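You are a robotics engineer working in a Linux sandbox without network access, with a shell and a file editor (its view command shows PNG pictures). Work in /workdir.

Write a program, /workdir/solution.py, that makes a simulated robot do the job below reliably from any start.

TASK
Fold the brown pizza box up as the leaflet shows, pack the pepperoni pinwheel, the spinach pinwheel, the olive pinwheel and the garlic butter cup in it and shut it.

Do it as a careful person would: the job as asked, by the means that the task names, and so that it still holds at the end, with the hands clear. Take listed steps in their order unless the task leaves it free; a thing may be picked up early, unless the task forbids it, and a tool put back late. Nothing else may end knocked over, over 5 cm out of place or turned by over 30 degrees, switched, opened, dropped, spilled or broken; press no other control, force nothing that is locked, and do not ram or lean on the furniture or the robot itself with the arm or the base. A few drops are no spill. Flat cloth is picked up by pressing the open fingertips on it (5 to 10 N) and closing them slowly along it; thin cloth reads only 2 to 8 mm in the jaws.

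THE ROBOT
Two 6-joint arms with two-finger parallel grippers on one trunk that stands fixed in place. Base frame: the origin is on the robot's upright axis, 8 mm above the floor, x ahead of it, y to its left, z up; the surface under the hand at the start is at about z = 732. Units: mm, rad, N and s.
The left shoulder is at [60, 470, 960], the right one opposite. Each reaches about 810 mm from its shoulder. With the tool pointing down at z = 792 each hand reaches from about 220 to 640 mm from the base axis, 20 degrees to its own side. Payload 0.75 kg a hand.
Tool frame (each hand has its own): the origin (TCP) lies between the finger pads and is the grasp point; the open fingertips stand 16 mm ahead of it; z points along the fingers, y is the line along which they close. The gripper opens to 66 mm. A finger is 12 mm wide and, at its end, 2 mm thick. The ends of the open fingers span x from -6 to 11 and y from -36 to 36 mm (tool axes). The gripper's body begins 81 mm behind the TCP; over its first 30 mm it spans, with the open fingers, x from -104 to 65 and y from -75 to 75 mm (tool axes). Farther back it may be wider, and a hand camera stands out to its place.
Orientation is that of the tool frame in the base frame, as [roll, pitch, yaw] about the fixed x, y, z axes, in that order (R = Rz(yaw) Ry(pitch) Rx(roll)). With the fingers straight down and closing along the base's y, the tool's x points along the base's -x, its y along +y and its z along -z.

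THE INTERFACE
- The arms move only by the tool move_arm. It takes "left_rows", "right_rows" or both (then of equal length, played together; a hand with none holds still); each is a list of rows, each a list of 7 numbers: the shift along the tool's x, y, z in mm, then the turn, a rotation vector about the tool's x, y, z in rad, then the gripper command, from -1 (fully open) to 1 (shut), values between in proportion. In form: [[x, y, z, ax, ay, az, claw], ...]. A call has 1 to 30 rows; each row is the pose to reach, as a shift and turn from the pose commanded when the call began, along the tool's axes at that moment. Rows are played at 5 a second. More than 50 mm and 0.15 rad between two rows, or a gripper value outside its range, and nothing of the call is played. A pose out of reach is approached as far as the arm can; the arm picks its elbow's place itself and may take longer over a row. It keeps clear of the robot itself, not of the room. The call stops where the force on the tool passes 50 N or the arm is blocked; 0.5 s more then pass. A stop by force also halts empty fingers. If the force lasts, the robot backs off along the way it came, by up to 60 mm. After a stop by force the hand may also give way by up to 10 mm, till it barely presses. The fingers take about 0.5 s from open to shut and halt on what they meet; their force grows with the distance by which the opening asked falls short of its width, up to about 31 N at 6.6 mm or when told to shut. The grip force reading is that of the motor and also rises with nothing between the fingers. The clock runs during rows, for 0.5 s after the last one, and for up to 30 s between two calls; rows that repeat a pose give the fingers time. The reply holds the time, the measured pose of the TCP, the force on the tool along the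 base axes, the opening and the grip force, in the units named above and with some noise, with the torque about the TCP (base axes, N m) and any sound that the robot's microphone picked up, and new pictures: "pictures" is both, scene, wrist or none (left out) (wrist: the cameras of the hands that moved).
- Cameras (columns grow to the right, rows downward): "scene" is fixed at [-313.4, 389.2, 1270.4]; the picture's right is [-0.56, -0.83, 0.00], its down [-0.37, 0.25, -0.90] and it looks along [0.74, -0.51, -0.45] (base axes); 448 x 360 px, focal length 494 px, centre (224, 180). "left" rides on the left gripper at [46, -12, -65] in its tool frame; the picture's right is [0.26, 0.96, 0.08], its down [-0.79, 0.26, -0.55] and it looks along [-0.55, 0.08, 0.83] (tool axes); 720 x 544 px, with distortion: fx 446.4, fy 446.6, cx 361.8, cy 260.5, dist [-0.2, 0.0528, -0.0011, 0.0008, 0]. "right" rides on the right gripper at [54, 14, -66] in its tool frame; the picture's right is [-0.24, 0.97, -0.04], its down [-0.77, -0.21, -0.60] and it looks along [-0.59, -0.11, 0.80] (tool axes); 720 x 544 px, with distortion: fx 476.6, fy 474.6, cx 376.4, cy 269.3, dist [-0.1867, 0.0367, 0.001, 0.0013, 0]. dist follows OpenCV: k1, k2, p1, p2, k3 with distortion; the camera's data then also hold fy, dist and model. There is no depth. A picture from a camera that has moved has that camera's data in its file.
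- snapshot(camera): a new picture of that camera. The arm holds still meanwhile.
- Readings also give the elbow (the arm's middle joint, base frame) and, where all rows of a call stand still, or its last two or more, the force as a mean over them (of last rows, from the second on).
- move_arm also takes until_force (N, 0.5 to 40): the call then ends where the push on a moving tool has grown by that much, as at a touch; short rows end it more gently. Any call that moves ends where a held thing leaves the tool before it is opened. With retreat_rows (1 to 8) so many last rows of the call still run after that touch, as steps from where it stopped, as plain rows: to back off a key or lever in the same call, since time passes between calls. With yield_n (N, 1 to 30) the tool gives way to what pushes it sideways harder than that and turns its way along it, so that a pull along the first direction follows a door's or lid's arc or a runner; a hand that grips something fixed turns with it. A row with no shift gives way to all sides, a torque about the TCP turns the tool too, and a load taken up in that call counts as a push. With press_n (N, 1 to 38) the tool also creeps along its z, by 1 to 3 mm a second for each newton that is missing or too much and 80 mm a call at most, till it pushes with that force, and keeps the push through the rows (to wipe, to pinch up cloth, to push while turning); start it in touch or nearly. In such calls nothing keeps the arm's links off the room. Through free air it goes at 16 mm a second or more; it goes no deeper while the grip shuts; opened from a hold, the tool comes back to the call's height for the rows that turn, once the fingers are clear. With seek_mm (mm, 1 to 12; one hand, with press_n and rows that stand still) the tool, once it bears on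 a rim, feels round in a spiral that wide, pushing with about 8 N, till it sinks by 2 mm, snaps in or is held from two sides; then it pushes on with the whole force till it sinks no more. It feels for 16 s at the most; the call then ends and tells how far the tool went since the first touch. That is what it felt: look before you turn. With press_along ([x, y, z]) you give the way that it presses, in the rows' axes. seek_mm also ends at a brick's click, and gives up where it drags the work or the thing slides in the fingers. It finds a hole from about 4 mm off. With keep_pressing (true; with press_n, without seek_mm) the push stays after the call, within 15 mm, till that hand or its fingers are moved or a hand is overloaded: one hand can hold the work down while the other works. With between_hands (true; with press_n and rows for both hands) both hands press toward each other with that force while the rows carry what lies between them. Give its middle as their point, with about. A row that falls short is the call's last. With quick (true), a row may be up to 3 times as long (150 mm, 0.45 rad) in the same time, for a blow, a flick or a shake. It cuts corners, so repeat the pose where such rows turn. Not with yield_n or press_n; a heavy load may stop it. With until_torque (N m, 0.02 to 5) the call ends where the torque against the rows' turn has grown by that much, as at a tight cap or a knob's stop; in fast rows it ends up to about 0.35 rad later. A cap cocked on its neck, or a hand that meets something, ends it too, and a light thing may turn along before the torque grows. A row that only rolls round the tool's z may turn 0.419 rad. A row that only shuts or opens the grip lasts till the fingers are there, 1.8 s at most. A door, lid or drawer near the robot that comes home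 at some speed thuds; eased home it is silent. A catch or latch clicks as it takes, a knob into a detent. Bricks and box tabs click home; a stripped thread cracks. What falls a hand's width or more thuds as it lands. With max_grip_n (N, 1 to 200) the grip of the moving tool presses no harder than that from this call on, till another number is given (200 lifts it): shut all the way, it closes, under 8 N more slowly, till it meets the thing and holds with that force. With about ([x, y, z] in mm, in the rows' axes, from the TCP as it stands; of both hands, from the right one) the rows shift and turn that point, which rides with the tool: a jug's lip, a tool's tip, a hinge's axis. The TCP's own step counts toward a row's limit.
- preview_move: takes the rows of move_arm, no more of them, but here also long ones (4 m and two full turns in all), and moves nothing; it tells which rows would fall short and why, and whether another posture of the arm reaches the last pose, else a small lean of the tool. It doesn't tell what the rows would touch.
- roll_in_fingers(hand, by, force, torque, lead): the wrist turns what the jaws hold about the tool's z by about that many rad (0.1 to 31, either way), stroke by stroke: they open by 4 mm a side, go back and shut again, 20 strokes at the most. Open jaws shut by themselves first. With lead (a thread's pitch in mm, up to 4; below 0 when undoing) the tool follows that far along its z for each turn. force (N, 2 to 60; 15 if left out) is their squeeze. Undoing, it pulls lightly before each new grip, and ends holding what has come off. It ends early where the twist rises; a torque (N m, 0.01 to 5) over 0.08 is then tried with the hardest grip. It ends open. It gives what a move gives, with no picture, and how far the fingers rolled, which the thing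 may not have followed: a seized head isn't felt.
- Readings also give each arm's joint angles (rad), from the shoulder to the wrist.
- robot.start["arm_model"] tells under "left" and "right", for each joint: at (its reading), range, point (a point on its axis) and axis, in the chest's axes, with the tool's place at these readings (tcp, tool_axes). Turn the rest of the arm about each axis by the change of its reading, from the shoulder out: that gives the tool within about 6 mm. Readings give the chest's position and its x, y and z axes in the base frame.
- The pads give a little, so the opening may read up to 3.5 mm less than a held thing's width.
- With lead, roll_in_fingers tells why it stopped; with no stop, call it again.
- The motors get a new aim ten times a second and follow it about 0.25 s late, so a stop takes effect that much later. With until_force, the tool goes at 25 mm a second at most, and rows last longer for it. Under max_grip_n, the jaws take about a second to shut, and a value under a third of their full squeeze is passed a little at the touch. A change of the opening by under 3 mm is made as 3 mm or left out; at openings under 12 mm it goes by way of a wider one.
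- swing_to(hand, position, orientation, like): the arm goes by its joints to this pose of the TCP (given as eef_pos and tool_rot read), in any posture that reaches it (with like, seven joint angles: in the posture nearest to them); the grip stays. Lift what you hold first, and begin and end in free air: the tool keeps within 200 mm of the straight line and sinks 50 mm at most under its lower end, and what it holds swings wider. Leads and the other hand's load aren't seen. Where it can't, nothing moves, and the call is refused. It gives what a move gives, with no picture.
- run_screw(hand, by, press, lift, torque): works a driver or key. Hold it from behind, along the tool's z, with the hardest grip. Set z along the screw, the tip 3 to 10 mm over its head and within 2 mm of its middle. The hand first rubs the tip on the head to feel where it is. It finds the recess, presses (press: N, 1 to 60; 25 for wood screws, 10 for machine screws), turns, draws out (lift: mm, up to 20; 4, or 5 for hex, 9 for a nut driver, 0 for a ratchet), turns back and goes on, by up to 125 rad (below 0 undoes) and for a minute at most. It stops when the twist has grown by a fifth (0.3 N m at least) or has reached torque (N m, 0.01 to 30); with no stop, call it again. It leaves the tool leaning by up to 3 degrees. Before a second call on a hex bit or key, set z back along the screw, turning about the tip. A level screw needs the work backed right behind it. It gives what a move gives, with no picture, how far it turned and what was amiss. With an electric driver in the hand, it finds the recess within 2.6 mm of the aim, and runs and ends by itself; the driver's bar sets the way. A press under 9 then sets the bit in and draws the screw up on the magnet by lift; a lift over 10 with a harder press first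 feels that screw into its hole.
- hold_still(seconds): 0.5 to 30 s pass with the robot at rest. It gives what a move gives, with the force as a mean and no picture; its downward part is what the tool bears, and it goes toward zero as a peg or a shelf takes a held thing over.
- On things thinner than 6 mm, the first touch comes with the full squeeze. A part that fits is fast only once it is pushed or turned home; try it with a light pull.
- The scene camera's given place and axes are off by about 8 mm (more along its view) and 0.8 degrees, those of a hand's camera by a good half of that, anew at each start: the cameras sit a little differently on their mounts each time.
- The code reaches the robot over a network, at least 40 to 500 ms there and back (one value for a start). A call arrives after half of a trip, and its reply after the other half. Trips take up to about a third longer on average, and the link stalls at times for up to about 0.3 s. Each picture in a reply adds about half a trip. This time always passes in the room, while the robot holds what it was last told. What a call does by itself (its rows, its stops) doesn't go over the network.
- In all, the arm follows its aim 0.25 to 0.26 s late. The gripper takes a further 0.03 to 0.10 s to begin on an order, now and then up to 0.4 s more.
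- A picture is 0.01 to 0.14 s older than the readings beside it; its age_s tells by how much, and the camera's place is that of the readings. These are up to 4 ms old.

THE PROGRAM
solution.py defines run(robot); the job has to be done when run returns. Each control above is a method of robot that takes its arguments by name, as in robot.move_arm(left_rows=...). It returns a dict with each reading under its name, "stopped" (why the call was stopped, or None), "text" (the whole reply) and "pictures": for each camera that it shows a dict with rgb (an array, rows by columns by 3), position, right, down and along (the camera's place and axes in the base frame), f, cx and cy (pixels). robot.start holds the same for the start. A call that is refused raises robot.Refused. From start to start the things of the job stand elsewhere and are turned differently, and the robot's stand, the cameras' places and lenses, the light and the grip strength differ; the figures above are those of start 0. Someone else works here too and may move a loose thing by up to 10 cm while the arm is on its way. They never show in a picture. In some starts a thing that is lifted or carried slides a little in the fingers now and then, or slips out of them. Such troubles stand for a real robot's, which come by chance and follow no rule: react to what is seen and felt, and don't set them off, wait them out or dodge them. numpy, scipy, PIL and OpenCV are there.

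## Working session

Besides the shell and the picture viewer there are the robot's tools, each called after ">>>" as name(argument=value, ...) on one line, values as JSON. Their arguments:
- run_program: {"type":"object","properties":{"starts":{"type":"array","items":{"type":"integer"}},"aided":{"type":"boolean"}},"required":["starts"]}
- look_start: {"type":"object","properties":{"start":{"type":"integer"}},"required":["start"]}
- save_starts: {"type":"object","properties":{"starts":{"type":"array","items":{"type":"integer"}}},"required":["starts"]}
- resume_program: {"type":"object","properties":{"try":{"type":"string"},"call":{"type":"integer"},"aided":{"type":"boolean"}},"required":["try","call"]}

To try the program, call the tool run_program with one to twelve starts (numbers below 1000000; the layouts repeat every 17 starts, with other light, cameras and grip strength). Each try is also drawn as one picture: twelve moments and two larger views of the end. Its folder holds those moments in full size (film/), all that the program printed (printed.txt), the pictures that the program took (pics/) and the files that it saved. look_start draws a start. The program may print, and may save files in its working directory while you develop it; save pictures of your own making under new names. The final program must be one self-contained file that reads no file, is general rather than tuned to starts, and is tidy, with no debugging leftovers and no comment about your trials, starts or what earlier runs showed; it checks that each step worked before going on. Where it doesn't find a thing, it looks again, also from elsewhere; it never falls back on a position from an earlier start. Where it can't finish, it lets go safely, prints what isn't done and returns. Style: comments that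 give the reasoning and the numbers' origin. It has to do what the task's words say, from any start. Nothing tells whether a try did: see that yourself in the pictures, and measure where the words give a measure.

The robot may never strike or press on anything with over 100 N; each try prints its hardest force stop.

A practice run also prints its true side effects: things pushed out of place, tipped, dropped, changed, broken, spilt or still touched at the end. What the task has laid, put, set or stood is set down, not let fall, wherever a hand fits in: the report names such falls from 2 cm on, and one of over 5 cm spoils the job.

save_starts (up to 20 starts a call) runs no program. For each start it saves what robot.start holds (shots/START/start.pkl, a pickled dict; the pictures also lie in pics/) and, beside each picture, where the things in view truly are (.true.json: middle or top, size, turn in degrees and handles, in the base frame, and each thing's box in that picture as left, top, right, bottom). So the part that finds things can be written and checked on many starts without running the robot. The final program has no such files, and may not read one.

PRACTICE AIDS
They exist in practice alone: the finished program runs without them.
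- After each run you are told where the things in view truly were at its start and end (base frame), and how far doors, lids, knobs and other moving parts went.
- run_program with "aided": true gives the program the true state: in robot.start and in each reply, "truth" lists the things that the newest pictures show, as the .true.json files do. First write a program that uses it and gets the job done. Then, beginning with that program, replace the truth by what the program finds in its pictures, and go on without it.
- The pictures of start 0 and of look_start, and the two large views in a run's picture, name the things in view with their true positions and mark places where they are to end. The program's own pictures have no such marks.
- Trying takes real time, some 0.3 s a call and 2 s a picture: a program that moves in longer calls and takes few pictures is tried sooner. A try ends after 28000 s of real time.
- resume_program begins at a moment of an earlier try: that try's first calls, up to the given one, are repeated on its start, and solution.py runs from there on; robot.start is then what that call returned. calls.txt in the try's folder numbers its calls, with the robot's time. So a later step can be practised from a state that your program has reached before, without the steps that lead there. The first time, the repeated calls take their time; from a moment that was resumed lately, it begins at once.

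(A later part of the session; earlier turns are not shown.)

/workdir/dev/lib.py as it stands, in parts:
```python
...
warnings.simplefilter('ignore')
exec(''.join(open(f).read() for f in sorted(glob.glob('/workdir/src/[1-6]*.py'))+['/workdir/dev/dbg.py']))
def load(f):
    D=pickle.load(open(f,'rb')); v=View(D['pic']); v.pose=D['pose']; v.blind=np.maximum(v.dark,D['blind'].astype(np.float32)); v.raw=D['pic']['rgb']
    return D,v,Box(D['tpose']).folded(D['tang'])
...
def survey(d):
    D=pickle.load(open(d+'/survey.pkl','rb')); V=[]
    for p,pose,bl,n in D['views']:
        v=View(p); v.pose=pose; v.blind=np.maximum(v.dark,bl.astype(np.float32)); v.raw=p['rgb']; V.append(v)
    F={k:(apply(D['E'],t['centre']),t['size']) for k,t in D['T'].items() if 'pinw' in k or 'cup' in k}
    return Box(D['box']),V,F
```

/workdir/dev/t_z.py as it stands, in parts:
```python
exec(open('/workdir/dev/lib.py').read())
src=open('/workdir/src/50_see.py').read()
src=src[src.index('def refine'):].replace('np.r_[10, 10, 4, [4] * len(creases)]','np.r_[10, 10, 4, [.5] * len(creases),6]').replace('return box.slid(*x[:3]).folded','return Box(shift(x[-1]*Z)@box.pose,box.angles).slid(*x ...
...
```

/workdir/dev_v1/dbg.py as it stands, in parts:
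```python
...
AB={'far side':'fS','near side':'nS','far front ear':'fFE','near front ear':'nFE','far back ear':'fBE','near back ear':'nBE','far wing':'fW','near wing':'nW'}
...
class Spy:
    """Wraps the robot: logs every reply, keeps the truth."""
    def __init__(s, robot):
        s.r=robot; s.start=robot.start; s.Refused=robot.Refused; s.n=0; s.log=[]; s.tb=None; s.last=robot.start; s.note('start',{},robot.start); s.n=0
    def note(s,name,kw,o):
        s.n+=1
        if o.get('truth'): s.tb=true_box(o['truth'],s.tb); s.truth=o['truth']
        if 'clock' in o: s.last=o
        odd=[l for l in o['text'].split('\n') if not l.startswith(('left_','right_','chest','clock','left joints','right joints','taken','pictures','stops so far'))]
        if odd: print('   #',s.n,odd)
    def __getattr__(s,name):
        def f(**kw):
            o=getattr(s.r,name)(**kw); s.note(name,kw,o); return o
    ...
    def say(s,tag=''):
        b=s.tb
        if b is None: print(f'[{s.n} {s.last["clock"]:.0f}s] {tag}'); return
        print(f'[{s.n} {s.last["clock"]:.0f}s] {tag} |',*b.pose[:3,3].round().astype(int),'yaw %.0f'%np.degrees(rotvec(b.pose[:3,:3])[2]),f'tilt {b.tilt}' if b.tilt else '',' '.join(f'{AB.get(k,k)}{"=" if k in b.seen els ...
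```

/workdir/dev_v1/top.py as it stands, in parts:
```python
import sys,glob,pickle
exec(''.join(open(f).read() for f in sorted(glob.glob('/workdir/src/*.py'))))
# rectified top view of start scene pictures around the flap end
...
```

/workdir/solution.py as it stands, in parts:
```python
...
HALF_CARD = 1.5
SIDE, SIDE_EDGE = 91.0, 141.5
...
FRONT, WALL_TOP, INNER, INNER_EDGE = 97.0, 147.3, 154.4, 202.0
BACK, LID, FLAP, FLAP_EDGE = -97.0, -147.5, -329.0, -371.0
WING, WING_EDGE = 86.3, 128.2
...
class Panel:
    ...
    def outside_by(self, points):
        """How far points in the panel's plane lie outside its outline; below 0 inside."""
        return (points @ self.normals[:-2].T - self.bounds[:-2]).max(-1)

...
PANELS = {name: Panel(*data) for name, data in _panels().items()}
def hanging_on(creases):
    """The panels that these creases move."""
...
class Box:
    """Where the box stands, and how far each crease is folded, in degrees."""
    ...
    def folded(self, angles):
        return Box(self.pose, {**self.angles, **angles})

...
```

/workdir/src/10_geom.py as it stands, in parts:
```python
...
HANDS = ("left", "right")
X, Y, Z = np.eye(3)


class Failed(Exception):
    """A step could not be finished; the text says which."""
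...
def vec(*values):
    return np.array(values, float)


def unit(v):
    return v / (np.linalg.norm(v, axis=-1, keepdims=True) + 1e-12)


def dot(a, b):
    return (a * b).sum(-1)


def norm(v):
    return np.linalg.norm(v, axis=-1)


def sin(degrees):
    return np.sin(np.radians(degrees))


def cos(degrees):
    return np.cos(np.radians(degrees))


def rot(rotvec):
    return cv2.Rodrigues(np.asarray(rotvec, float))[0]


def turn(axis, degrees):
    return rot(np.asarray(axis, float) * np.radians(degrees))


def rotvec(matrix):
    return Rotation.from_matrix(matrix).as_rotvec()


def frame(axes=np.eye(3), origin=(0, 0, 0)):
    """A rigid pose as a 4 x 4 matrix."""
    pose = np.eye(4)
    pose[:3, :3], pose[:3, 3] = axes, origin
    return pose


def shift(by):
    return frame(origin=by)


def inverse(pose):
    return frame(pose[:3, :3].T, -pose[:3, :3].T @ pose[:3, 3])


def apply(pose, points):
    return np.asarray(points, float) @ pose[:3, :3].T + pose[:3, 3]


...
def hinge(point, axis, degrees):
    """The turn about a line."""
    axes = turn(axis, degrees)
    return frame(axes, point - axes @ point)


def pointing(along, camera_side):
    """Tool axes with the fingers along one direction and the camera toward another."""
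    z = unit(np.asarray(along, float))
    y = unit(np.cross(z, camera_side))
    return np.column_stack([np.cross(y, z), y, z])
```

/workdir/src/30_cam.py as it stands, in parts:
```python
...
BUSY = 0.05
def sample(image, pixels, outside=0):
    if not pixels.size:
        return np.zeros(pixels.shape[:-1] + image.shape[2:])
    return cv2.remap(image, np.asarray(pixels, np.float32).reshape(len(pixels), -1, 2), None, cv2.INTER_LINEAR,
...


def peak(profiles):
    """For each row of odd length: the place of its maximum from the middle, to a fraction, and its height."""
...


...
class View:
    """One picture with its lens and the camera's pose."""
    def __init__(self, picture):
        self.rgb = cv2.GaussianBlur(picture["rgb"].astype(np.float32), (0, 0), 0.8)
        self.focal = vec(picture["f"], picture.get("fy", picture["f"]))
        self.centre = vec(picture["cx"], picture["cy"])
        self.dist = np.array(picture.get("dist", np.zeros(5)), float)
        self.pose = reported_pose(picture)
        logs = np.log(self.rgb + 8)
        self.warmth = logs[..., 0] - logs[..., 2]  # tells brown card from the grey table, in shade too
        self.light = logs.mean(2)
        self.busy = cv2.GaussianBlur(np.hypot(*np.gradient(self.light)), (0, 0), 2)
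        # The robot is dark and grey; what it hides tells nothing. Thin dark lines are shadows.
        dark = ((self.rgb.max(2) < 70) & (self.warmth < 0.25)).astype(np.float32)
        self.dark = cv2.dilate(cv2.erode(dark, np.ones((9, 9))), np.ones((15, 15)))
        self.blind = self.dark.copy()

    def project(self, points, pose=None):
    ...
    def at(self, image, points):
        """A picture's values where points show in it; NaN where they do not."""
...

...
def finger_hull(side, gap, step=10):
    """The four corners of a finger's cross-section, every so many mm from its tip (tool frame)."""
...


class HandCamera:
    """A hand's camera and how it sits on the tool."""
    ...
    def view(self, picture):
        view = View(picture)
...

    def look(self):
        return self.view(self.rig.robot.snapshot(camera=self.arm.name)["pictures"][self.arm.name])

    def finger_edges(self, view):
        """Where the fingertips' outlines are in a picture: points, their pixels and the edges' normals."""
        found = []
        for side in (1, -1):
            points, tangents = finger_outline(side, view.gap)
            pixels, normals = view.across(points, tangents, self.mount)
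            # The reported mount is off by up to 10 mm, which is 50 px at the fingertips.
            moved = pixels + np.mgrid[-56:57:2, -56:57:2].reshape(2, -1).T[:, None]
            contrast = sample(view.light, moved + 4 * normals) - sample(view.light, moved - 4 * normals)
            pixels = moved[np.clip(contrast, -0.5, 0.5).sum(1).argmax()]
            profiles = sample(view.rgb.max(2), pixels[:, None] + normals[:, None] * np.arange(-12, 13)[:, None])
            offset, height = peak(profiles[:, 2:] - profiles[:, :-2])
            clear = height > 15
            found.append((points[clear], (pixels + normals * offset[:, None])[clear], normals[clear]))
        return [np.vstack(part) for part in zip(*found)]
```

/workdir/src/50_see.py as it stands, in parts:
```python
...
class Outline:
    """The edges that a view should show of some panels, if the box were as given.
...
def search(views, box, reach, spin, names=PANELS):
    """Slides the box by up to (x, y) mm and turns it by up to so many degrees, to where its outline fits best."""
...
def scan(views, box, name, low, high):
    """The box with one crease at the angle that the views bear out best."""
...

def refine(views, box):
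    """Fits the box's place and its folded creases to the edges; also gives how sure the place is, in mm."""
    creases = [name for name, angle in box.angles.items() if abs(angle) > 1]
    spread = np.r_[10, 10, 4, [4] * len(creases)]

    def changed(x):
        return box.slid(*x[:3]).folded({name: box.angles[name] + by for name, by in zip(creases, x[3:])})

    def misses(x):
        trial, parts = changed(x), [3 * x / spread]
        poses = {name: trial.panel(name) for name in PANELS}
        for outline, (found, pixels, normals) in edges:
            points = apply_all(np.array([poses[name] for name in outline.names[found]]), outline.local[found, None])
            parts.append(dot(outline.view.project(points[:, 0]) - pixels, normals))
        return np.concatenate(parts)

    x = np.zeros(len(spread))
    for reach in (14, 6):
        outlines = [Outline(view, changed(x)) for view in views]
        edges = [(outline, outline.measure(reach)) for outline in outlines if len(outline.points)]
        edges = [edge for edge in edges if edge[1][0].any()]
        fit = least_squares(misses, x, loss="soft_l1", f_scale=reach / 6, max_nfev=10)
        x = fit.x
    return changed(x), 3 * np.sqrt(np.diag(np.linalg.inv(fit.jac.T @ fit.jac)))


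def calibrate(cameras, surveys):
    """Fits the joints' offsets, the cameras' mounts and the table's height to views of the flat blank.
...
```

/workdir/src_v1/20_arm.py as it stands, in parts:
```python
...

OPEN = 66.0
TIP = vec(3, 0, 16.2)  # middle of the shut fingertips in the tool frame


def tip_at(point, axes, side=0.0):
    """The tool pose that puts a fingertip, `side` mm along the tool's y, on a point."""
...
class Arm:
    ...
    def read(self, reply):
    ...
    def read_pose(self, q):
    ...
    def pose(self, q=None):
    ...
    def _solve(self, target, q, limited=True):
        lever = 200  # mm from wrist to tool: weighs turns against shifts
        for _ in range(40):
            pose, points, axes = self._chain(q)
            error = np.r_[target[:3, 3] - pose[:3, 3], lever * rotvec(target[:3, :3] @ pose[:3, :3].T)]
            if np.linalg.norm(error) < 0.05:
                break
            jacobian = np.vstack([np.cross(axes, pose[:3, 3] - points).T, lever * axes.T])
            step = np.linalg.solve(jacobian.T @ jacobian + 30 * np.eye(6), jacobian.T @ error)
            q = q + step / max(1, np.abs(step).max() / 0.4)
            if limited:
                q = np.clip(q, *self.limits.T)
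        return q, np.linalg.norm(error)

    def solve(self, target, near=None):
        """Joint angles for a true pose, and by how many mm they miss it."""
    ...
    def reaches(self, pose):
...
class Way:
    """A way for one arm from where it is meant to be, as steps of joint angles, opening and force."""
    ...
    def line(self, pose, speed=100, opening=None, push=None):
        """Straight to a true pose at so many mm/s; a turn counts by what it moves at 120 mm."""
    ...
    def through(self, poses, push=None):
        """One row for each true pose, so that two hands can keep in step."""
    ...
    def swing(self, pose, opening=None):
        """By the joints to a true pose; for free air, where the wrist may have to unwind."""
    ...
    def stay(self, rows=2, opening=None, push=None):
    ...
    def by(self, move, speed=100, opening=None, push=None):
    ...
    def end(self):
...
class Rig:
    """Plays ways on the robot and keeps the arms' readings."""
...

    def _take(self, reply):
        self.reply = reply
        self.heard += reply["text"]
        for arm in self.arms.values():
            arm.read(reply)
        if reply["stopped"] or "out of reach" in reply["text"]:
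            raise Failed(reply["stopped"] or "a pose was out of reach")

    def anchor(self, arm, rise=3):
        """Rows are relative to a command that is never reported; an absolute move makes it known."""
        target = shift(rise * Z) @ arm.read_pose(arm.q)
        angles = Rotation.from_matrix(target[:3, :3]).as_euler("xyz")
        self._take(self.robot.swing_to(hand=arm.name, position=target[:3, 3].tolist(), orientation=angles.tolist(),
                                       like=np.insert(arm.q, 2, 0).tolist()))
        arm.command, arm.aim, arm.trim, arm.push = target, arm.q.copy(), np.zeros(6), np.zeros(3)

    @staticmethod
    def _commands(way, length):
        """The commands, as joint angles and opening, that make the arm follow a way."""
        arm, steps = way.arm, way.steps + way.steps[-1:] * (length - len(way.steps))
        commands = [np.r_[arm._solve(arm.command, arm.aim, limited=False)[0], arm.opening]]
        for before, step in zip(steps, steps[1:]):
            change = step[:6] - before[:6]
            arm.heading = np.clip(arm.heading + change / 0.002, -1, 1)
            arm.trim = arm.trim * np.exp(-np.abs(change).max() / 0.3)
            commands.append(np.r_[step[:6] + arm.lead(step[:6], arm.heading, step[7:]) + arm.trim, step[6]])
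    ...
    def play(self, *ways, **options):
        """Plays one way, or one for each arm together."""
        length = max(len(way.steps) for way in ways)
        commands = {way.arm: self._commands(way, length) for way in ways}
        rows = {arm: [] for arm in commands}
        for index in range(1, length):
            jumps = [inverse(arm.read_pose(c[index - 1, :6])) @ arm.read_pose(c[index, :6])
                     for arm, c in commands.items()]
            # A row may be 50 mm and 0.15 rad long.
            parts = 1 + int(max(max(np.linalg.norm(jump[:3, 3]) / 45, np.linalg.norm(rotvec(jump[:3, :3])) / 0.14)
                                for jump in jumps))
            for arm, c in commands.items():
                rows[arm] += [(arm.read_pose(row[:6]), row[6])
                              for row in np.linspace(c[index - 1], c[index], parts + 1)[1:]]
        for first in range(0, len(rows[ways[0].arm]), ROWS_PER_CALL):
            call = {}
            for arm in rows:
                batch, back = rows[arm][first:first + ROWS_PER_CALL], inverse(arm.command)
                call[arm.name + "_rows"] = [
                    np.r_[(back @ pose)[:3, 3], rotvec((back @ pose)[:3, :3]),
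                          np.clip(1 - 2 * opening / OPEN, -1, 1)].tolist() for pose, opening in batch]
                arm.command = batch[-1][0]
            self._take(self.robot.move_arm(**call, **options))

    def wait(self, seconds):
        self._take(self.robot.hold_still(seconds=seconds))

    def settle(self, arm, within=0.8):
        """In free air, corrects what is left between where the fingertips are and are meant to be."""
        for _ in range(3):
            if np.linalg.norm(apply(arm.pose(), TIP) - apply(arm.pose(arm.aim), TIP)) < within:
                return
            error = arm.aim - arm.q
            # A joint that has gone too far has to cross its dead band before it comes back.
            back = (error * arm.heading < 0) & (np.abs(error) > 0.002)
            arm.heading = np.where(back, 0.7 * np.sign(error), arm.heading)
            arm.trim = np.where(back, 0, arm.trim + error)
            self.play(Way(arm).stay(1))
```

View /workdir/v/sheet.png

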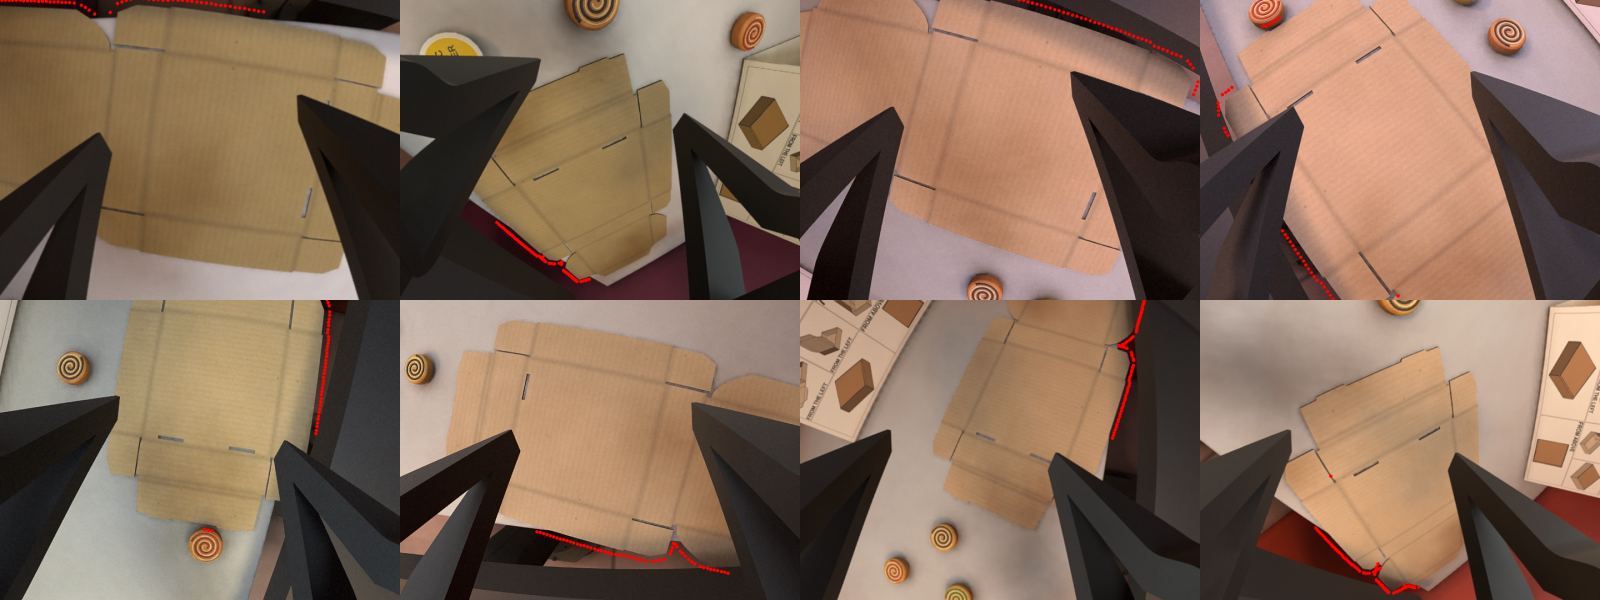

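```bash
cd /workdir && cat > src/60_food.py <<'E'
# --------------------------------------------------------------------------- seeing the food

# The pinwheels and the cup are 47 to 56 mm across and 19 to 23 mm high, with a rounded edge.
FOOD_RADIUS, FOOD_TOP = 28, 18


def compass(count):
    angles = np.arange(count) * 360 / count
    return np.column_stack([cos(angles), sin(angles), 0 * angles])


def roundness(view, feet):
    """How much like a warm, patterned, round thing each place on the table looks; NaN where out of sight."""
    outward, tops = compass(12), feet[:, None] + FOOD_TOP * Z
    # On the side toward the camera the outline is the thing's foot, elsewhere its top.
    beyond = tops + 33 * outward
    beyond[..., 2] -= FOOD_TOP * (dot(outward, beyond - view.pose[:3, 3]) < 0)
    crust = np.max([view.at(view.warmth, tops + radius * outward) for radius in (15, 18.5, 22)], 0)
    steps = np.clip((crust - view.at(view.warmth, beyond)) / 0.4, -1, 1)
    pattern = np.clip(view.at(view.busy, tops + 8 * outward) / BUSY, 0, 1)
    seen = np.isfinite(steps + pattern)
    step, pattern = (np.where(seen, values, 0).sum(1) / np.maximum(seen.sum(1), 1) for values in (steps, pattern))
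    return np.where(seen.sum(1) >= 9, step * (0.5 + 0.5 * pattern), np.nan)


def fit_round(view, foot):
    """Fits a circle to the far edge of a piece's top: its foot, its radius, and the share of the edge on it."""
    outward, radii = compass(48), np.arange(11, 39, 0.5)
    radius, share = 0, 0
    for _ in range(2):
        top = foot + FOOD_TOP * Z
        warmth = view.at(view.warmth, top + outward[:, None] * radii[:, None])
        drops = np.nan_to_num(warmth[:, :-5] - warmth[:, 5:])
        # The spiral has edges too, but beyond the true edge nothing is warm again.
        beyond = np.fmax.accumulate(warmth[:, :4:-1], 1)[:, ::-1]
        offset, height = peak(np.nan_to_num(warmth[:, :-5] - beyond))
        usable = (dot(outward, top + 30 * outward - view.pose[:3, 3]) > -0.3 * norm((top - view.pose[:3, 3])[:2])) & np.isfinite(warmth[:, 20:42]).all(1)
        if usable.sum() < 14:
            return foot, 0, 0
        reach, rays = (radii.mean() + offset / 2)[usable], outward[usable, :2]
        fit = least_squares(lambda x: np.r_[norm(rays * reach[:, None] - x[:2]) - x[2], 0.2 * (x[2] - 24)], [0, 0, 24],
                            loss="cauchy", f_scale=0.8)
        foot, radius = foot + (*fit.x[:2], 0), fit.x[2]
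        share = np.mean((np.abs(fit.fun[:-1]) < 1) & (height[usable] > 0.15))
    return foot, radius, share


E
cat > dev/t_food.py <<'E'
exec(open('/workdir/dev/lib.py').read())
for d in sorted(glob.glob('/workdir/runs/045_*')):
    b,V,F=survey(d); z=b.pose[2,3]-1.5; t0=time.time()
    G=np.mgrid[190:720:5,-330:420:5].reshape(2,-1).T; G=np.c_[G,np.full(len(G),z)]
    R=np.array([roundness(v,G) for v in V]); n=np.isfinite(R).sum(0); S=np.nansum(R,0)/(n+.7)
    print(d[-3:],'%.1fs'%(time.time()-t0),'uncovered',(n[(G[:,0]>230)&(G[:,0]<660)&(abs(G[:,1]-50)<230)]<1).mean().round(2))
    for k in range(6):
        i=S.argmax(); p=G[i]; nm=min(F,key=lambda k:norm((F[k][0]-p)[:2])); fits=[fit_round(v,p) for v,r in zip(V,R[:,i]) if r>.3]
        good=[f for f in fits if f[2]>.7]
        print('   %.2f n%d'%(S[i],n[i]),p[:2],nm[:3],F[nm][1][0],'good',len(good),'of',len(fits),(np.median([f[0] for f in good],0)-F[nm][0])[:2] if good else '',np.round(np.median([f[1] for f in good]),1),'spread',np.ptp([f[0][:2] for f in good],axis=0) if good else '')
        S[norm(G-p)<42]=0
E
python3 dev/t_food.py | sed 's/  */ /g; s/\[ /[/g'
```

```text
102 1.0s uncovered 0.01
 0.85 n4 [555. 155.] pep 52.0 good 1 of 4 [-2.9 0.6] 25.4 spread [0. 0.]
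 0.84 n8 [395. 120.] gar 56.0 good 7 of 8 [2.3 -1. ] 23.5 spread [3.7 6.2]
 0.81 n3 [235. 105.] oli 52.0 good 3 of 3 [1.2 -1.8] 25.8 spread [1.4 2.2]
 0.74 n2 [250. 210.] spi 52.0 good 2 of 2 [0.6 -2.6] 25.7 spread [1.8 4.9]
 0.37 n3 [670. -25.] pep 52.0 good 0 of 3 nan spread 
 0.35 n2 [670. -220.] pep 52.0 good 0 of 2 nan spread 
103 0.9s uncovered 0.05
 0.91 n7 [615. -90.] pep 48.0 good 4 of 7 [-2.8 -1.5] 23.2 spread [4.3 2.4]
 0.87 n5 [285. -10.] gar 50.0 good 5 of 5 [1.7 -2.3] 20.5 spread [1.7 3. ]
 0.85 n4 [405. -10.] oli 48.0 good 4 of 4 [0.1 -2.8] 23.4 spread [2.5 4.7]
 0.74 n2 [450. 130.] spi 48.0 good 2 of 2 [-1.5 -0.3] 23.5 spread [1.6 0.5]
 0.47 n5 [660. -275.] pep 48.0 good 0 of 5 nan spread 
 0.33 n5 [690. -240.] pep 48.0 good 0 of 4 nan spread 
106 0.9s uncovered 0.07
 0.84 n4 [460. 170.] gar 53.0 good 4 of 4 [0.5 -1.4] 22.1 spread [1.6 4.7]
 0.81 n3 [290. 85.] pep 51.0 good 3 of 3 [0.5 -2.9] 25.2 spread [2.7 5. ]
 0.78 n3 [645. 175.] oli 51.0 good 2 of 3 [-2.8 -2.3] 25.2 spread [0.7 2.6]
 0.74 n2 [380. 190.] spi 51.0 good 2 of 2 [-1.7 -1. ] 25.4 spread [1.7 1.3]
 0.38 n7 [620. -35.] oli 51.0 good 0 of 7 nan spread 
 0.35 n4 [645. -240.] oli 51.0 good 0 of 4 nan spread 
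107 0.9s uncovered 0.01
 0.91 n8 [530. -55.] oli 49.0 good 5 of 8 [-2.1 -0.8] 24.0 spread [1.8 2.3]
 0.90 n6 [275. 135.] pep 49.0 good 6 of 6 [-0. -2.] 24.0 spread [2.6 3.9]
 0.84 n4 [550. 130.] spi 49.0 good 3 of 4 [-2.1 -1.7] 24.0 spread [1.2 4.5]
 0.83 n5 [525. 35.] gar 48.0 good 5 of 5 [2.3 -0. ] 20.0 spread [4.4 7.2]
 0.36 n2 [690. -250.] oli 49.0 good 0 of 2 nan spread 
 0.34 n4 [690. -55.] oli 49.0 good 0 of 3 nan spread 
113 0.9s uncovered 0.0
 0.87 n6 [245. 125.] gar 53.0 good 6 of 6 [1.1 -1.4] 22.1 spread [2.4 7.2]
 0.85 n4 [525. 35.] spi 49.0 good 3 of 4 [-1.1 0.2] 24.1 spread [1.3 2.5]
 0.83 n5 [380. 155.] oli 49.0 good 4 of 5 [-1.3 -1.5] 24.2 spread [1.5 2.4]
 0.80 n3 [450. 180.] pep 49.0 good 1 of 3 [-0.3 -1. ] 24.1 spread [0. 0.]
 0.42 n5 [545. -195.] spi 49.0 good 0 of 5 nan spread 
 0.26 n3 [555. -150.] spi 49.0 good 0 of 1 nan spread 
115 0.9s uncovered 0.01
 0.90 n6 [400. 115.] spi 50.0 good 6 of 6 [-1.9 -2.2] 24.5 spread [3.3 4.6]
 0.89 n8 [600. 5.] gar 52.0 good 8 of 8 [2.5 -0.7] 21.6 spread [4.2 5.5]
 0.87 n5 [620. 90.] pep 50.0 good 4 of 5 [-3.9 -1.4] 24.4 spread [3.8 4. ]
 0.81 n3 [510. 135.] oli 50.0 good 3 of 3 [-2.1 -2.9] 24.4 spread [0.6 5.2]
 0.39 n8 [670. -235.] gar 52.0 good 0 of 7 nan spread 
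 0.29 n5 [715. -225.] gar 52.0 good 0 of 4 nan spread 
116 0.9s uncovered 0.06
 0.91 n7 [555. -25.] pep 51.0 good 4 of 7 [-2.9 -1.5] 24.7 spread [5. 3.7]
 0.90 n6 [560. -145.] oli 51.0 good 5 of 6 [-2.3 -0.9] 24.7 spread [2.7 4.6]
 0.74 n3 [365. -5.] spi 51.0 good 3 of 3 [-1.1 1.2] 24.7 spread [2.9 5.4]
 0.67 n4 [295. -95.] gar 52.0 good 3 of 3 [1.3 -4.2] 21.7 spread [3. 3.4]
 0.43 n10 [615. -325.] oli 51.0 good 0 of 10 nan spread 
 0.34 n5 [515. -10.] pep 51.0 good 0 of 4 nan spread 
117 0.9s uncovered 0.01
 0.90 n6 [460. -35.] oli 48.0 good 5 of 6 [-2.1 -2.1] 23.4 spread [2. 2.2]
 0.85 n4 [555. 45.] pep 48.0 good 2 of 4 [-1.6 -1.9] 21.4 spread [1.2 1.9]
 0.81 n3 [425. 65.] spi 48.0 good 3 of 3 [-2.5 0.3] 23.1 spread [2.4 4.3]
 0.73 n2 [325. 100.] gar 52.0 good 2 of 2 [2. -3.6] 21.3 spread [0.6 0.7]
 0.40 n5 [710. -320.] oli 48.0 good 0 of 5 nan spread 
 0.34 n5 [190. -195.] oli 48.0 good 0 of 4 nan spread 
```

```bash
cd /workdir; ls v | head -30; grep -h -E "first 135|pushed to 149" runs/036_start3/printed.txt runs/036_start7/printed.txt runs/041_start7/printed.txt | sed 's/  */ /g; s/\[ /[/g' | cut -c1-190;  grep -h -E "pushed to 152|prised" runs/041_start7/printed.txt | sed 's/  */ /g; s/\[ /[/g' | cut -c1-230
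```

```text
a.png
b.png
poses.pkl
sc0.png
sc1.png
sheet.png
[90 256s] first 135 tip [-24.9 81.3 30.5] aim [-26.9 82. 29. ] F [11. -5. -1.] oF 22 gap 66 | 379 108 741 yaw 1 fS=130
[99 272s] pushed to 149 tip [-33. 81.8 24. ] aim [-33.1 82. 21.6] F [8. 1. 5.] oF 23 gap 66 | 379 109 741 yaw 1 fS=144 fFE=-20 fBE=-20
[125 344s] first 135 tip [-27.2 -80.9 30.7] aim [-26.9 -82. 29. ] F [-6. 6. 6.] oF 24 gap 66 | 418 18 741 yaw -10 fS=85 fFE=-7 fBE?-7 nS=130
[134 359s] pushed to 149 tip [-34.3 -81. 23.4] aim [-33.1 -82. 21.6] F [-8. 4. 9.] oF 24 gap 66 | 418 18 741 yaw -10 fS=85 fFE=-7 fBE?-7 nS=144 nFE=-22 nBE=-22
[89 244s] first 135 tip [-26.2 82.3 29.4] aim [-26.9 82. 29. ] F [10. -6. -2.] oF 21 gap 66 | 379 107 743 yaw -0 fS=134
[98 259s] pushed to 149 tip [-34.4 82.9 23.3] aim [-33.1 82. 21.6] F [13. -1. 6.] oF 21 gap 66 | 379 107 743 yaw -0 fS=147 fFE=-29 fBE=-29
[125 334s] first 135 tip [-27.9 -79.9 32.4] aim [-26.9 -82. 29. ] F [-7. 2. 6.] oF 23 gap 66 | 452 16 743 yaw -9 fS=87 fFE=-13 fBE=-13 nS=131
[134 350s] pushed to 149 tip [-34.8 -80.1 25.1] aim [-33.1 -82. 21.6] F [-7. 4. 11.] oF 23 gap 66 | 452 17 743 yaw -9 fS=87 fFE=-13 fBE=-13 nS=144 nFE=-22 nBE=-22
[24 715s] prised tip [32.9 -8.8 20.8] aim [34. -4.8 22.3] F [18. 3. -3.] oF 25 gap 66 | 374 142 744 yaw -1 front?89 top=86 inner=94 fS=89 fFE?90 fBE=83 fW=37 nS=89 nBE=83
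[30 736s] pushed to 152 tip [-25.7 -297.2 19.9] aim [-26.6 -298. 15.8] F [6. 3. 4.] oF 25 gap 66 | 375 141 744 yaw -1 front?89 top=86 inner=94 fS=89 fFE?90 fBE=83 fW=139 nS=89 nBE=83
[50 794s] prised tip [34.6 8.9 15.7] aim [34. 4.8 22.3] F [-9. -1. -7.] oF 24 gap 66 | 437 177 744 yaw 1 front?90 top=86 inner=94 fS=89 fFE?90 fBE?83 fW=82 nS=89 nBE=83 nW=29
[56 816s] pushed to 152 tip [-28. 297.6 15.4] aim [-26.6 298. 15.8] F [-4. -4. 5.] oF 26 gap 66 | 437 177 744 yaw 1 front?90 top=86 inner=94 fS=89 fFE?90 fBE?83 fW=82 nS=89 nBE=83 nW=148
[70 858s] prised tip [33. 2.5 21.5] aim [34.1 4.8 22.4] F [-2. -10. -2.] oF 26 gap 66 | 437 177 744 yaw 1 front?90 top=86 inner=94 flap=40 fS=89 fFE?90 fBE?83 fW=82 nS=89 nBE=83 nW=88
[97 936s] prised tip [229.3 5.1 28.5] aim [231.2 4.8 25.9] F [-2. -10. -3.] oF 25 gap 66 | 400 38 746 yaw 2 front=90 top=86 inner=94 lid=7 flap=95 fS=89 fFE=90 fBE?83 fW=82 nS=89 nBE?83 nW=88
```

```bash
cd /workdir && python3 -c "
exec(open('dev/lib.py').read())
best=[]
for d in sorted(glob.glob('runs/045_*')):
    D=pickle.load(open(d+'/survey.pkl','rb')); L=D['T'].get('pizza box leaflet')
    if not L: continue
    b,V,F=survey(d); c=apply(D['E'],L['centre']); R=turn(Z,L['yaw']+90); right=R@-Y; up=R@vec(sin(36),0,cos(36))
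    g=np.mgrid[-165:165:.5,-240:240:.5]; P=c+g[1][...,None]*right-g[0][...,None]*up
    for v in V:
        uv=v.project(P); ok=sample(v.blind,uv,1)==0; best.append((ok.mean(),d,sample(v.raw,uv)))
best.sort(key=lambda t:-t[0]); print([(round(a,2),d) for a,d,_ in best[:3]]); cv2.imwrite('v/a.png',best[0][2][...,::-1])"
```

```text
[(np.float64(0.75), 'runs/045_start116'), (np.float64(0.6), 'runs/045_start116'), (np.float64(0.52), 'runs/045_start103')]
```

View /workdir/v/a.png

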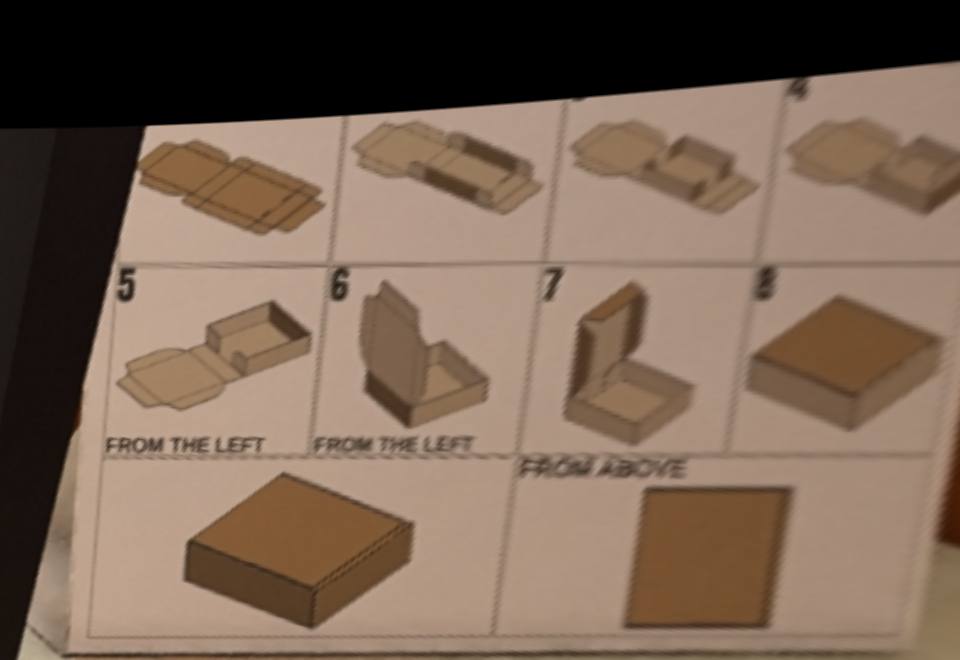

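```bash
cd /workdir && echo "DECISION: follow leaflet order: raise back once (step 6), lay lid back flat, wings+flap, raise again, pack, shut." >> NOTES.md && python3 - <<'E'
p='src/20_arm.py'; s=open(p).read()
a=s.index('    def _take(self'); b=s.index('    @staticmethod\n    def _commands')
s=s[:a]+'''    def _call(self, control, **arguments):
        try:
            self.reply = control(**arguments)
        except self.robot.Refused as refusal:
            raise Failed(f"a move was refused: {refusal}") from None
        self.heard += self.reply["text"]
        for arm in self.arms.values():
            arm.read(self.reply)
        if self.reply["stopped"] or "out of reach" in self.reply["text"]:
            raise Failed(self.reply["stopped"] or "a pose was out of reach")

    def anchor(self):
        """Rows count from a command that is never reported and that any stop changes, for both arms.

        A short absolute move makes it known.
        """
        for arm in self.arms.values():
            target = shift(3 * Z) @ arm.read_pose(arm.q)
            angles = Rotation.from_matrix(target[:3, :3]).as_euler("xyz")
            self._call(self.robot.swing_to, hand=arm.name, position=target[:3, 3].tolist(),
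                       orientation=angles.tolist(), like=np.insert(arm.q, 2, 0).tolist())
            arm.command, arm.aim, arm.trim, arm.push = target, arm.q.copy(), np.zeros(6), np.zeros(3)

'''+s[b:]
s=s.replace("self._take(self.robot.move_arm(**call, **options))","self._call(self.robot.move_arm, **call, **options)").replace("self._take(self.robot.hold_still(seconds=seconds))","self._call(self.robot.hold_still, seconds=seconds)")
s=s[:s.index('    def settle(')].rstrip()+'\n\n\n'
open(p,'w').write(s)

p='src/30_cam.py'; s=open(p).read()
s=s.replace("dark = ((self.rgb.max(2) < 70) & (self.warmth < 0.25)).astype(np.float32)","dark = (self.rgb.max(2) < np.where(self.warmth < 0.25, 70, 45)).astype(np.float32)")
s=s.replace('''    def finger_edges(self''','''    def vantage(self, target, roll=0, short=200, height=480):
        """The tool pose that looks at a point with the wrist so many mm short of it and above it."""
        shoulder = self.arm.points[0] * LEVEL
        out = (target - shoulder) * LEVEL
        wrist = shoulder + unit(out) * np.clip(min(norm(out), 640) - short, 230, 520) + (target[2] + height) * Z
        wrist[0] = min(wrist[0], 470)  # short of the leaflet
        eye = wrist
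        for _ in range(6):
            along = unit(target - eye)
            axes = pointing(along, (shoulder - wrist) * LEVEL - 300 * Z) @ pointing(self.mount[:3, 2], X).T
            axes = turn(along, roll) @ axes
            pose = frame(axes, wrist + WRIST_TO_TOOL * axes[:, 2])
            eye = apply(pose, self.mount[:3, 3])
        return pose

    def finger_edges(self''')
open(p,'w').write(s)
p='src/10_geom.py'; s=open(p).read()
s=s.replace("X, Y, Z = np.eye(3)\n","X, Y, Z = np.eye(3)\nLEVEL = X + Y  # as a factor, it drops the height\n")
open(p,'w').write(s)
p='src/20_arm.py'; s=open(p).read()
s=s.replace("        lever = 200  # mm from wrist to tool: weighs turns against shifts\n","        lever = WRIST_TO_TOOL  # weighs turns against shifts\n").replace("OPEN = 66.0\n","OPEN = 66.0\nWRIST_TO_TOOL = 200\n")
open(p,'w').write(s)

p='src/50_see.py'; s=open(p).read()
s=s.replace('''def refine(views, box):
    """Fits the box's place and its folded creases to the edges; also gives how sure the place is, in mm."""''','''def refine(views, box, doubt):
    """Fits the box's place, which is in doubt by so many mm, and its folded creases to the edges."""''')
s=s.replace("np.r_[10, 10, 4, [4] * len(creases)]","np.r_[doubt, doubt, doubt / 3, [4] * len(creases)]")
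s=s.replace('''        fit = least_squares(misses, x, loss="soft_l1", f_scale=reach / 6, max_nfev=10)
        x = fit.x
    return changed(x), 3 * np.sqrt(np.diag(np.linalg.inv(fit.jac.T @ fit.jac)))
''','''        x = least_squares(misses, x, loss="soft_l1", f_scale=reach / 6, max_nfev=10).x
    return changed(x)


def borne_out(views, box, names=PANELS, points=30):
    """Whether enough of these panels' edges are in sight, and most of them where they should be."""
    support = np.concatenate([Outline(view, box, names).support() for view in views])
    return len(support) >= points and support.mean() > 0.6


def fit_box(views, box, creases, reach):
    """The box as the views show it, or None. It may be off by `reach` mm, and these creases anywhere in their ranges."""
    box = search(views, box, reach, reach / 5, [name for name in PANELS if name not in hanging_on(creases)])
    for name, (low, high) in creases.items():
        box = scan(views, box, name, low, high)
    box = refine(views, box, min(reach, 10))
    if borne_out(views, box) and all(borne_out(views, box, hanging_on([name]), 10) for name in creases):
        return box
    return None
''')
open(p,'w').write(s)

p='src/60_food.py'; s=open(p).read()
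s=s.replace("        drops = np.nan_to_num(warmth[:, :-5] - warmth[:, 5:])\n","")
s+='''def find_food(views, box):
    """The feet of the pieces that the views show, on the table or on the box."""
    feet = np.mgrid[190:720:5, -330:560:5].reshape(2, -1).T
    feet = np.column_stack([feet, np.full(len(feet), box.pose[2, 3] - HALF_CARD)])
    feet[PANELS["floor"].outside_by(apply(inverse(box.pose), feet)) < 0, 2] += 2 * HALF_CARD
    looks = np.array([roundness(view, feet) for view in views])
    scores, found = np.nansum(looks, 0) / np.maximum(np.isfinite(looks).sum(0), 1), []
    for _ in range(16):
        best = scores.argmax()
        if scores[best] < 0.35:
            break
        # The drawings on the leaflet are brown too, but not round.
        fits = [(*fit_round(view, feet[best]), view) for view, look in zip(views, looks[:, best]) if look > 0.3]
        fits = [(foot, view) for foot, radius, share, view in fits if share > 0.65 and 18 < radius < 31]
        if fits:
            # From most nearly above, the piece's height matters least.
            foot = max(fits, key=lambda fit: unit(fit[1].pose[:3, 3] - fit[0])[2])[0]
            if all(norm(foot - other) > 35 for other in found):
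                found.append(foot)
        scores[norm(feet - feet[best]) < (40 if fits else 15)] = 0
    return found


'''
open(p,'w').write(s)
E
cat > src/70_job.py <<'E'
# --------------------------------------------------------------------------- looking and moving about

BENCH_X, BENCH_Z = 186, 858  # the robot keeps its hands out of x < 175, z < 850; the rest is for joint offsets
FULL_GRIP = 200


def clear_of_bench(pose):
    """Whether the hand's rail, its camera and the housing opposite stay off the robot's stand."""
    blocks = (((-33, 33), (-75, 75), (-110, -81)), ((40, 65), (-26, 26), (-85, -58)),
              ((-104, -55), (-24, 24), (-135, -93)))
    corners = apply(pose, [(x, y, z) for xs, ys, zs in blocks for x in xs for y in ys for z in zs])
    return not np.any((corners[:, 0] < BENCH_X) & (corners[:, 2] < BENCH_Z))


def leaning(toward, degrees, camera_side):
    """Tool axes with the fingers down and the hand's body leaning toward a level direction."""
    return pointing(-sin(degrees) * unit(toward) - cos(degrees) * Z, camera_side)


class Station:
    """The robot at the table: it knows where the box is, and how to get the hands there."""

    def __init__(self, robot):
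        self.rig = Rig(robot)
        self.left, self.right = self.arms = [self.rig.arms[name] for name in HANDS]
        self.cameras = {arm: HandCamera(self.rig, arm) for arm in self.arms}
        self.play = self.rig.play
        self.box = Box(shift((380, -150, 742)))  # the middle of where it is searched for
        self.surveys = []

    @property
    def table(self):
        return self.box.pose[2, 3] - HALF_CARD

    def other(self, arm):
        return self.left if arm is self.right else self.right

    def lifted(self, pose, height):
        """The pose, raised if need be till the fingertips are so high over the table."""
        return shift(max(0, self.table + height - apply(pose, TIP)[2]) * Z) @ pose

    def away(self, arm, pose=None):
        """A way up from the work and to a pose in free air; without one, to the arm's own side."""
        way = Way(arm).stay(2 if arm.push.any() else 1, push=0 * Z)
        corners = np.vstack([apply(self.box.panel(name), panel.corners) for name, panel in PANELS.items()])
        near = corners[norm((corners - way.end[:3, 3]) * LEVEL) < 180, 2]
        raised = self.lifted(way.end, max(110, near.max(initial=0) + 40 - self.table))
        way.line(shift(10 * unit((arm.points[0] - raised[:3, 3]) * LEVEL)) @ raised, 150)
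        return way.swing(frame(pointing(-Z, -Y), (350, arm.side * 330, 930)) if pose is None else pose, OPEN)

    def over(self, arm, pose, opening=OPEN, height=75):
        """A way that lifts the hand over the walls and brings it above a pose.

        The arm follows a quarter of a second late, so it pauses at each corner.
        """
        way = Way(arm).stay(2 if arm.push.any() else 1, push=0 * Z)
        if norm(way.end[:3, 3] - pose[:3, 3]) < 20:
            height = 15
        above = self.lifted(pose, height)
        way.line(self.lifted(way.end, height)).stay(1)
        if np.abs(arm.solve(above)[0] - arm.aim).max() < 1:
            return way.line(above, 150, opening).stay(1)
        return way.line(self.lifted(way.end, height + 30)).swing(shift(30 * Z) @ above, opening).stay(1).line(above)

    def let_go(self):
        """After trouble: opens both hands, draws them back along their fingers and takes them away."""
        for _ in range(3):
            with suppress(Failed):
                self.rig.anchor()
                self.play(*(Way(arm).stay(3, max(arm.opening, min(arm.gap + 20, OPEN))) for arm in self.arms),
                          max_grip_n=FULL_GRIP)
                for arm in self.arms:
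                    back = arm.pose() @ shift(-60 * Z)
                    if arm.reaches(back) and clear_of_bench(back):
                        self.play(Way(arm).line(back, 50))
                self.play(*(self.away(arm) for arm in self.arms))
                return

    def view_from(self, arm, *vantage):
        """A list of one view from a vantage, or of none if the arm cannot get there."""
        pose = self.cameras[arm].vantage(*vantage)
        if not arm.reaches(pose):
            return []
        self.play(self.away(arm, pose).stay(1))
        return [self.cameras[arm].look()]

    def survey_blank(self, height):
        """Looks at the flat blank with the wrists turned every way, and calibrates on all such views so far."""
        views = []
        for arm in (self.right, self.left):
            self.play(self.away(self.other(arm), frame(pointing(-Z, -X), (330, -arm.side * 450, 960))))
            along = np.clip(apply(inverse(self.box.pose), arm.points[0])[1] / 5, -20, 100)
            for roll, short, higher in ((-145, 120, 90), (-75, 40, 0), (0, -60, 60), (0, 200, 0), (75, 40, 0), (145, 200, 0)):
                views += self.view_from(arm, apply(self.box.pose, (0, along, 0)), roll, short, height + higher)
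        self.surveys.append((Box(self.box.pose), views))
        calibrate(list(self.cameras.values()), self.surveys)
        self.box = Box(self.surveys[-1][0].pose)
        return all(borne_out([view for view in views if view.camera.arm is arm], self.box, points=300)
                   for arm in self.arms)

    def find_blank(self):
        pictures = self.rig.robot.start["pictures"]
        views = [View(pictures["scene"])] + [self.cameras[arm].view(pictures[arm.name]) for arm in self.arms]
        self.rig.anchor()
        for _ in range(3):
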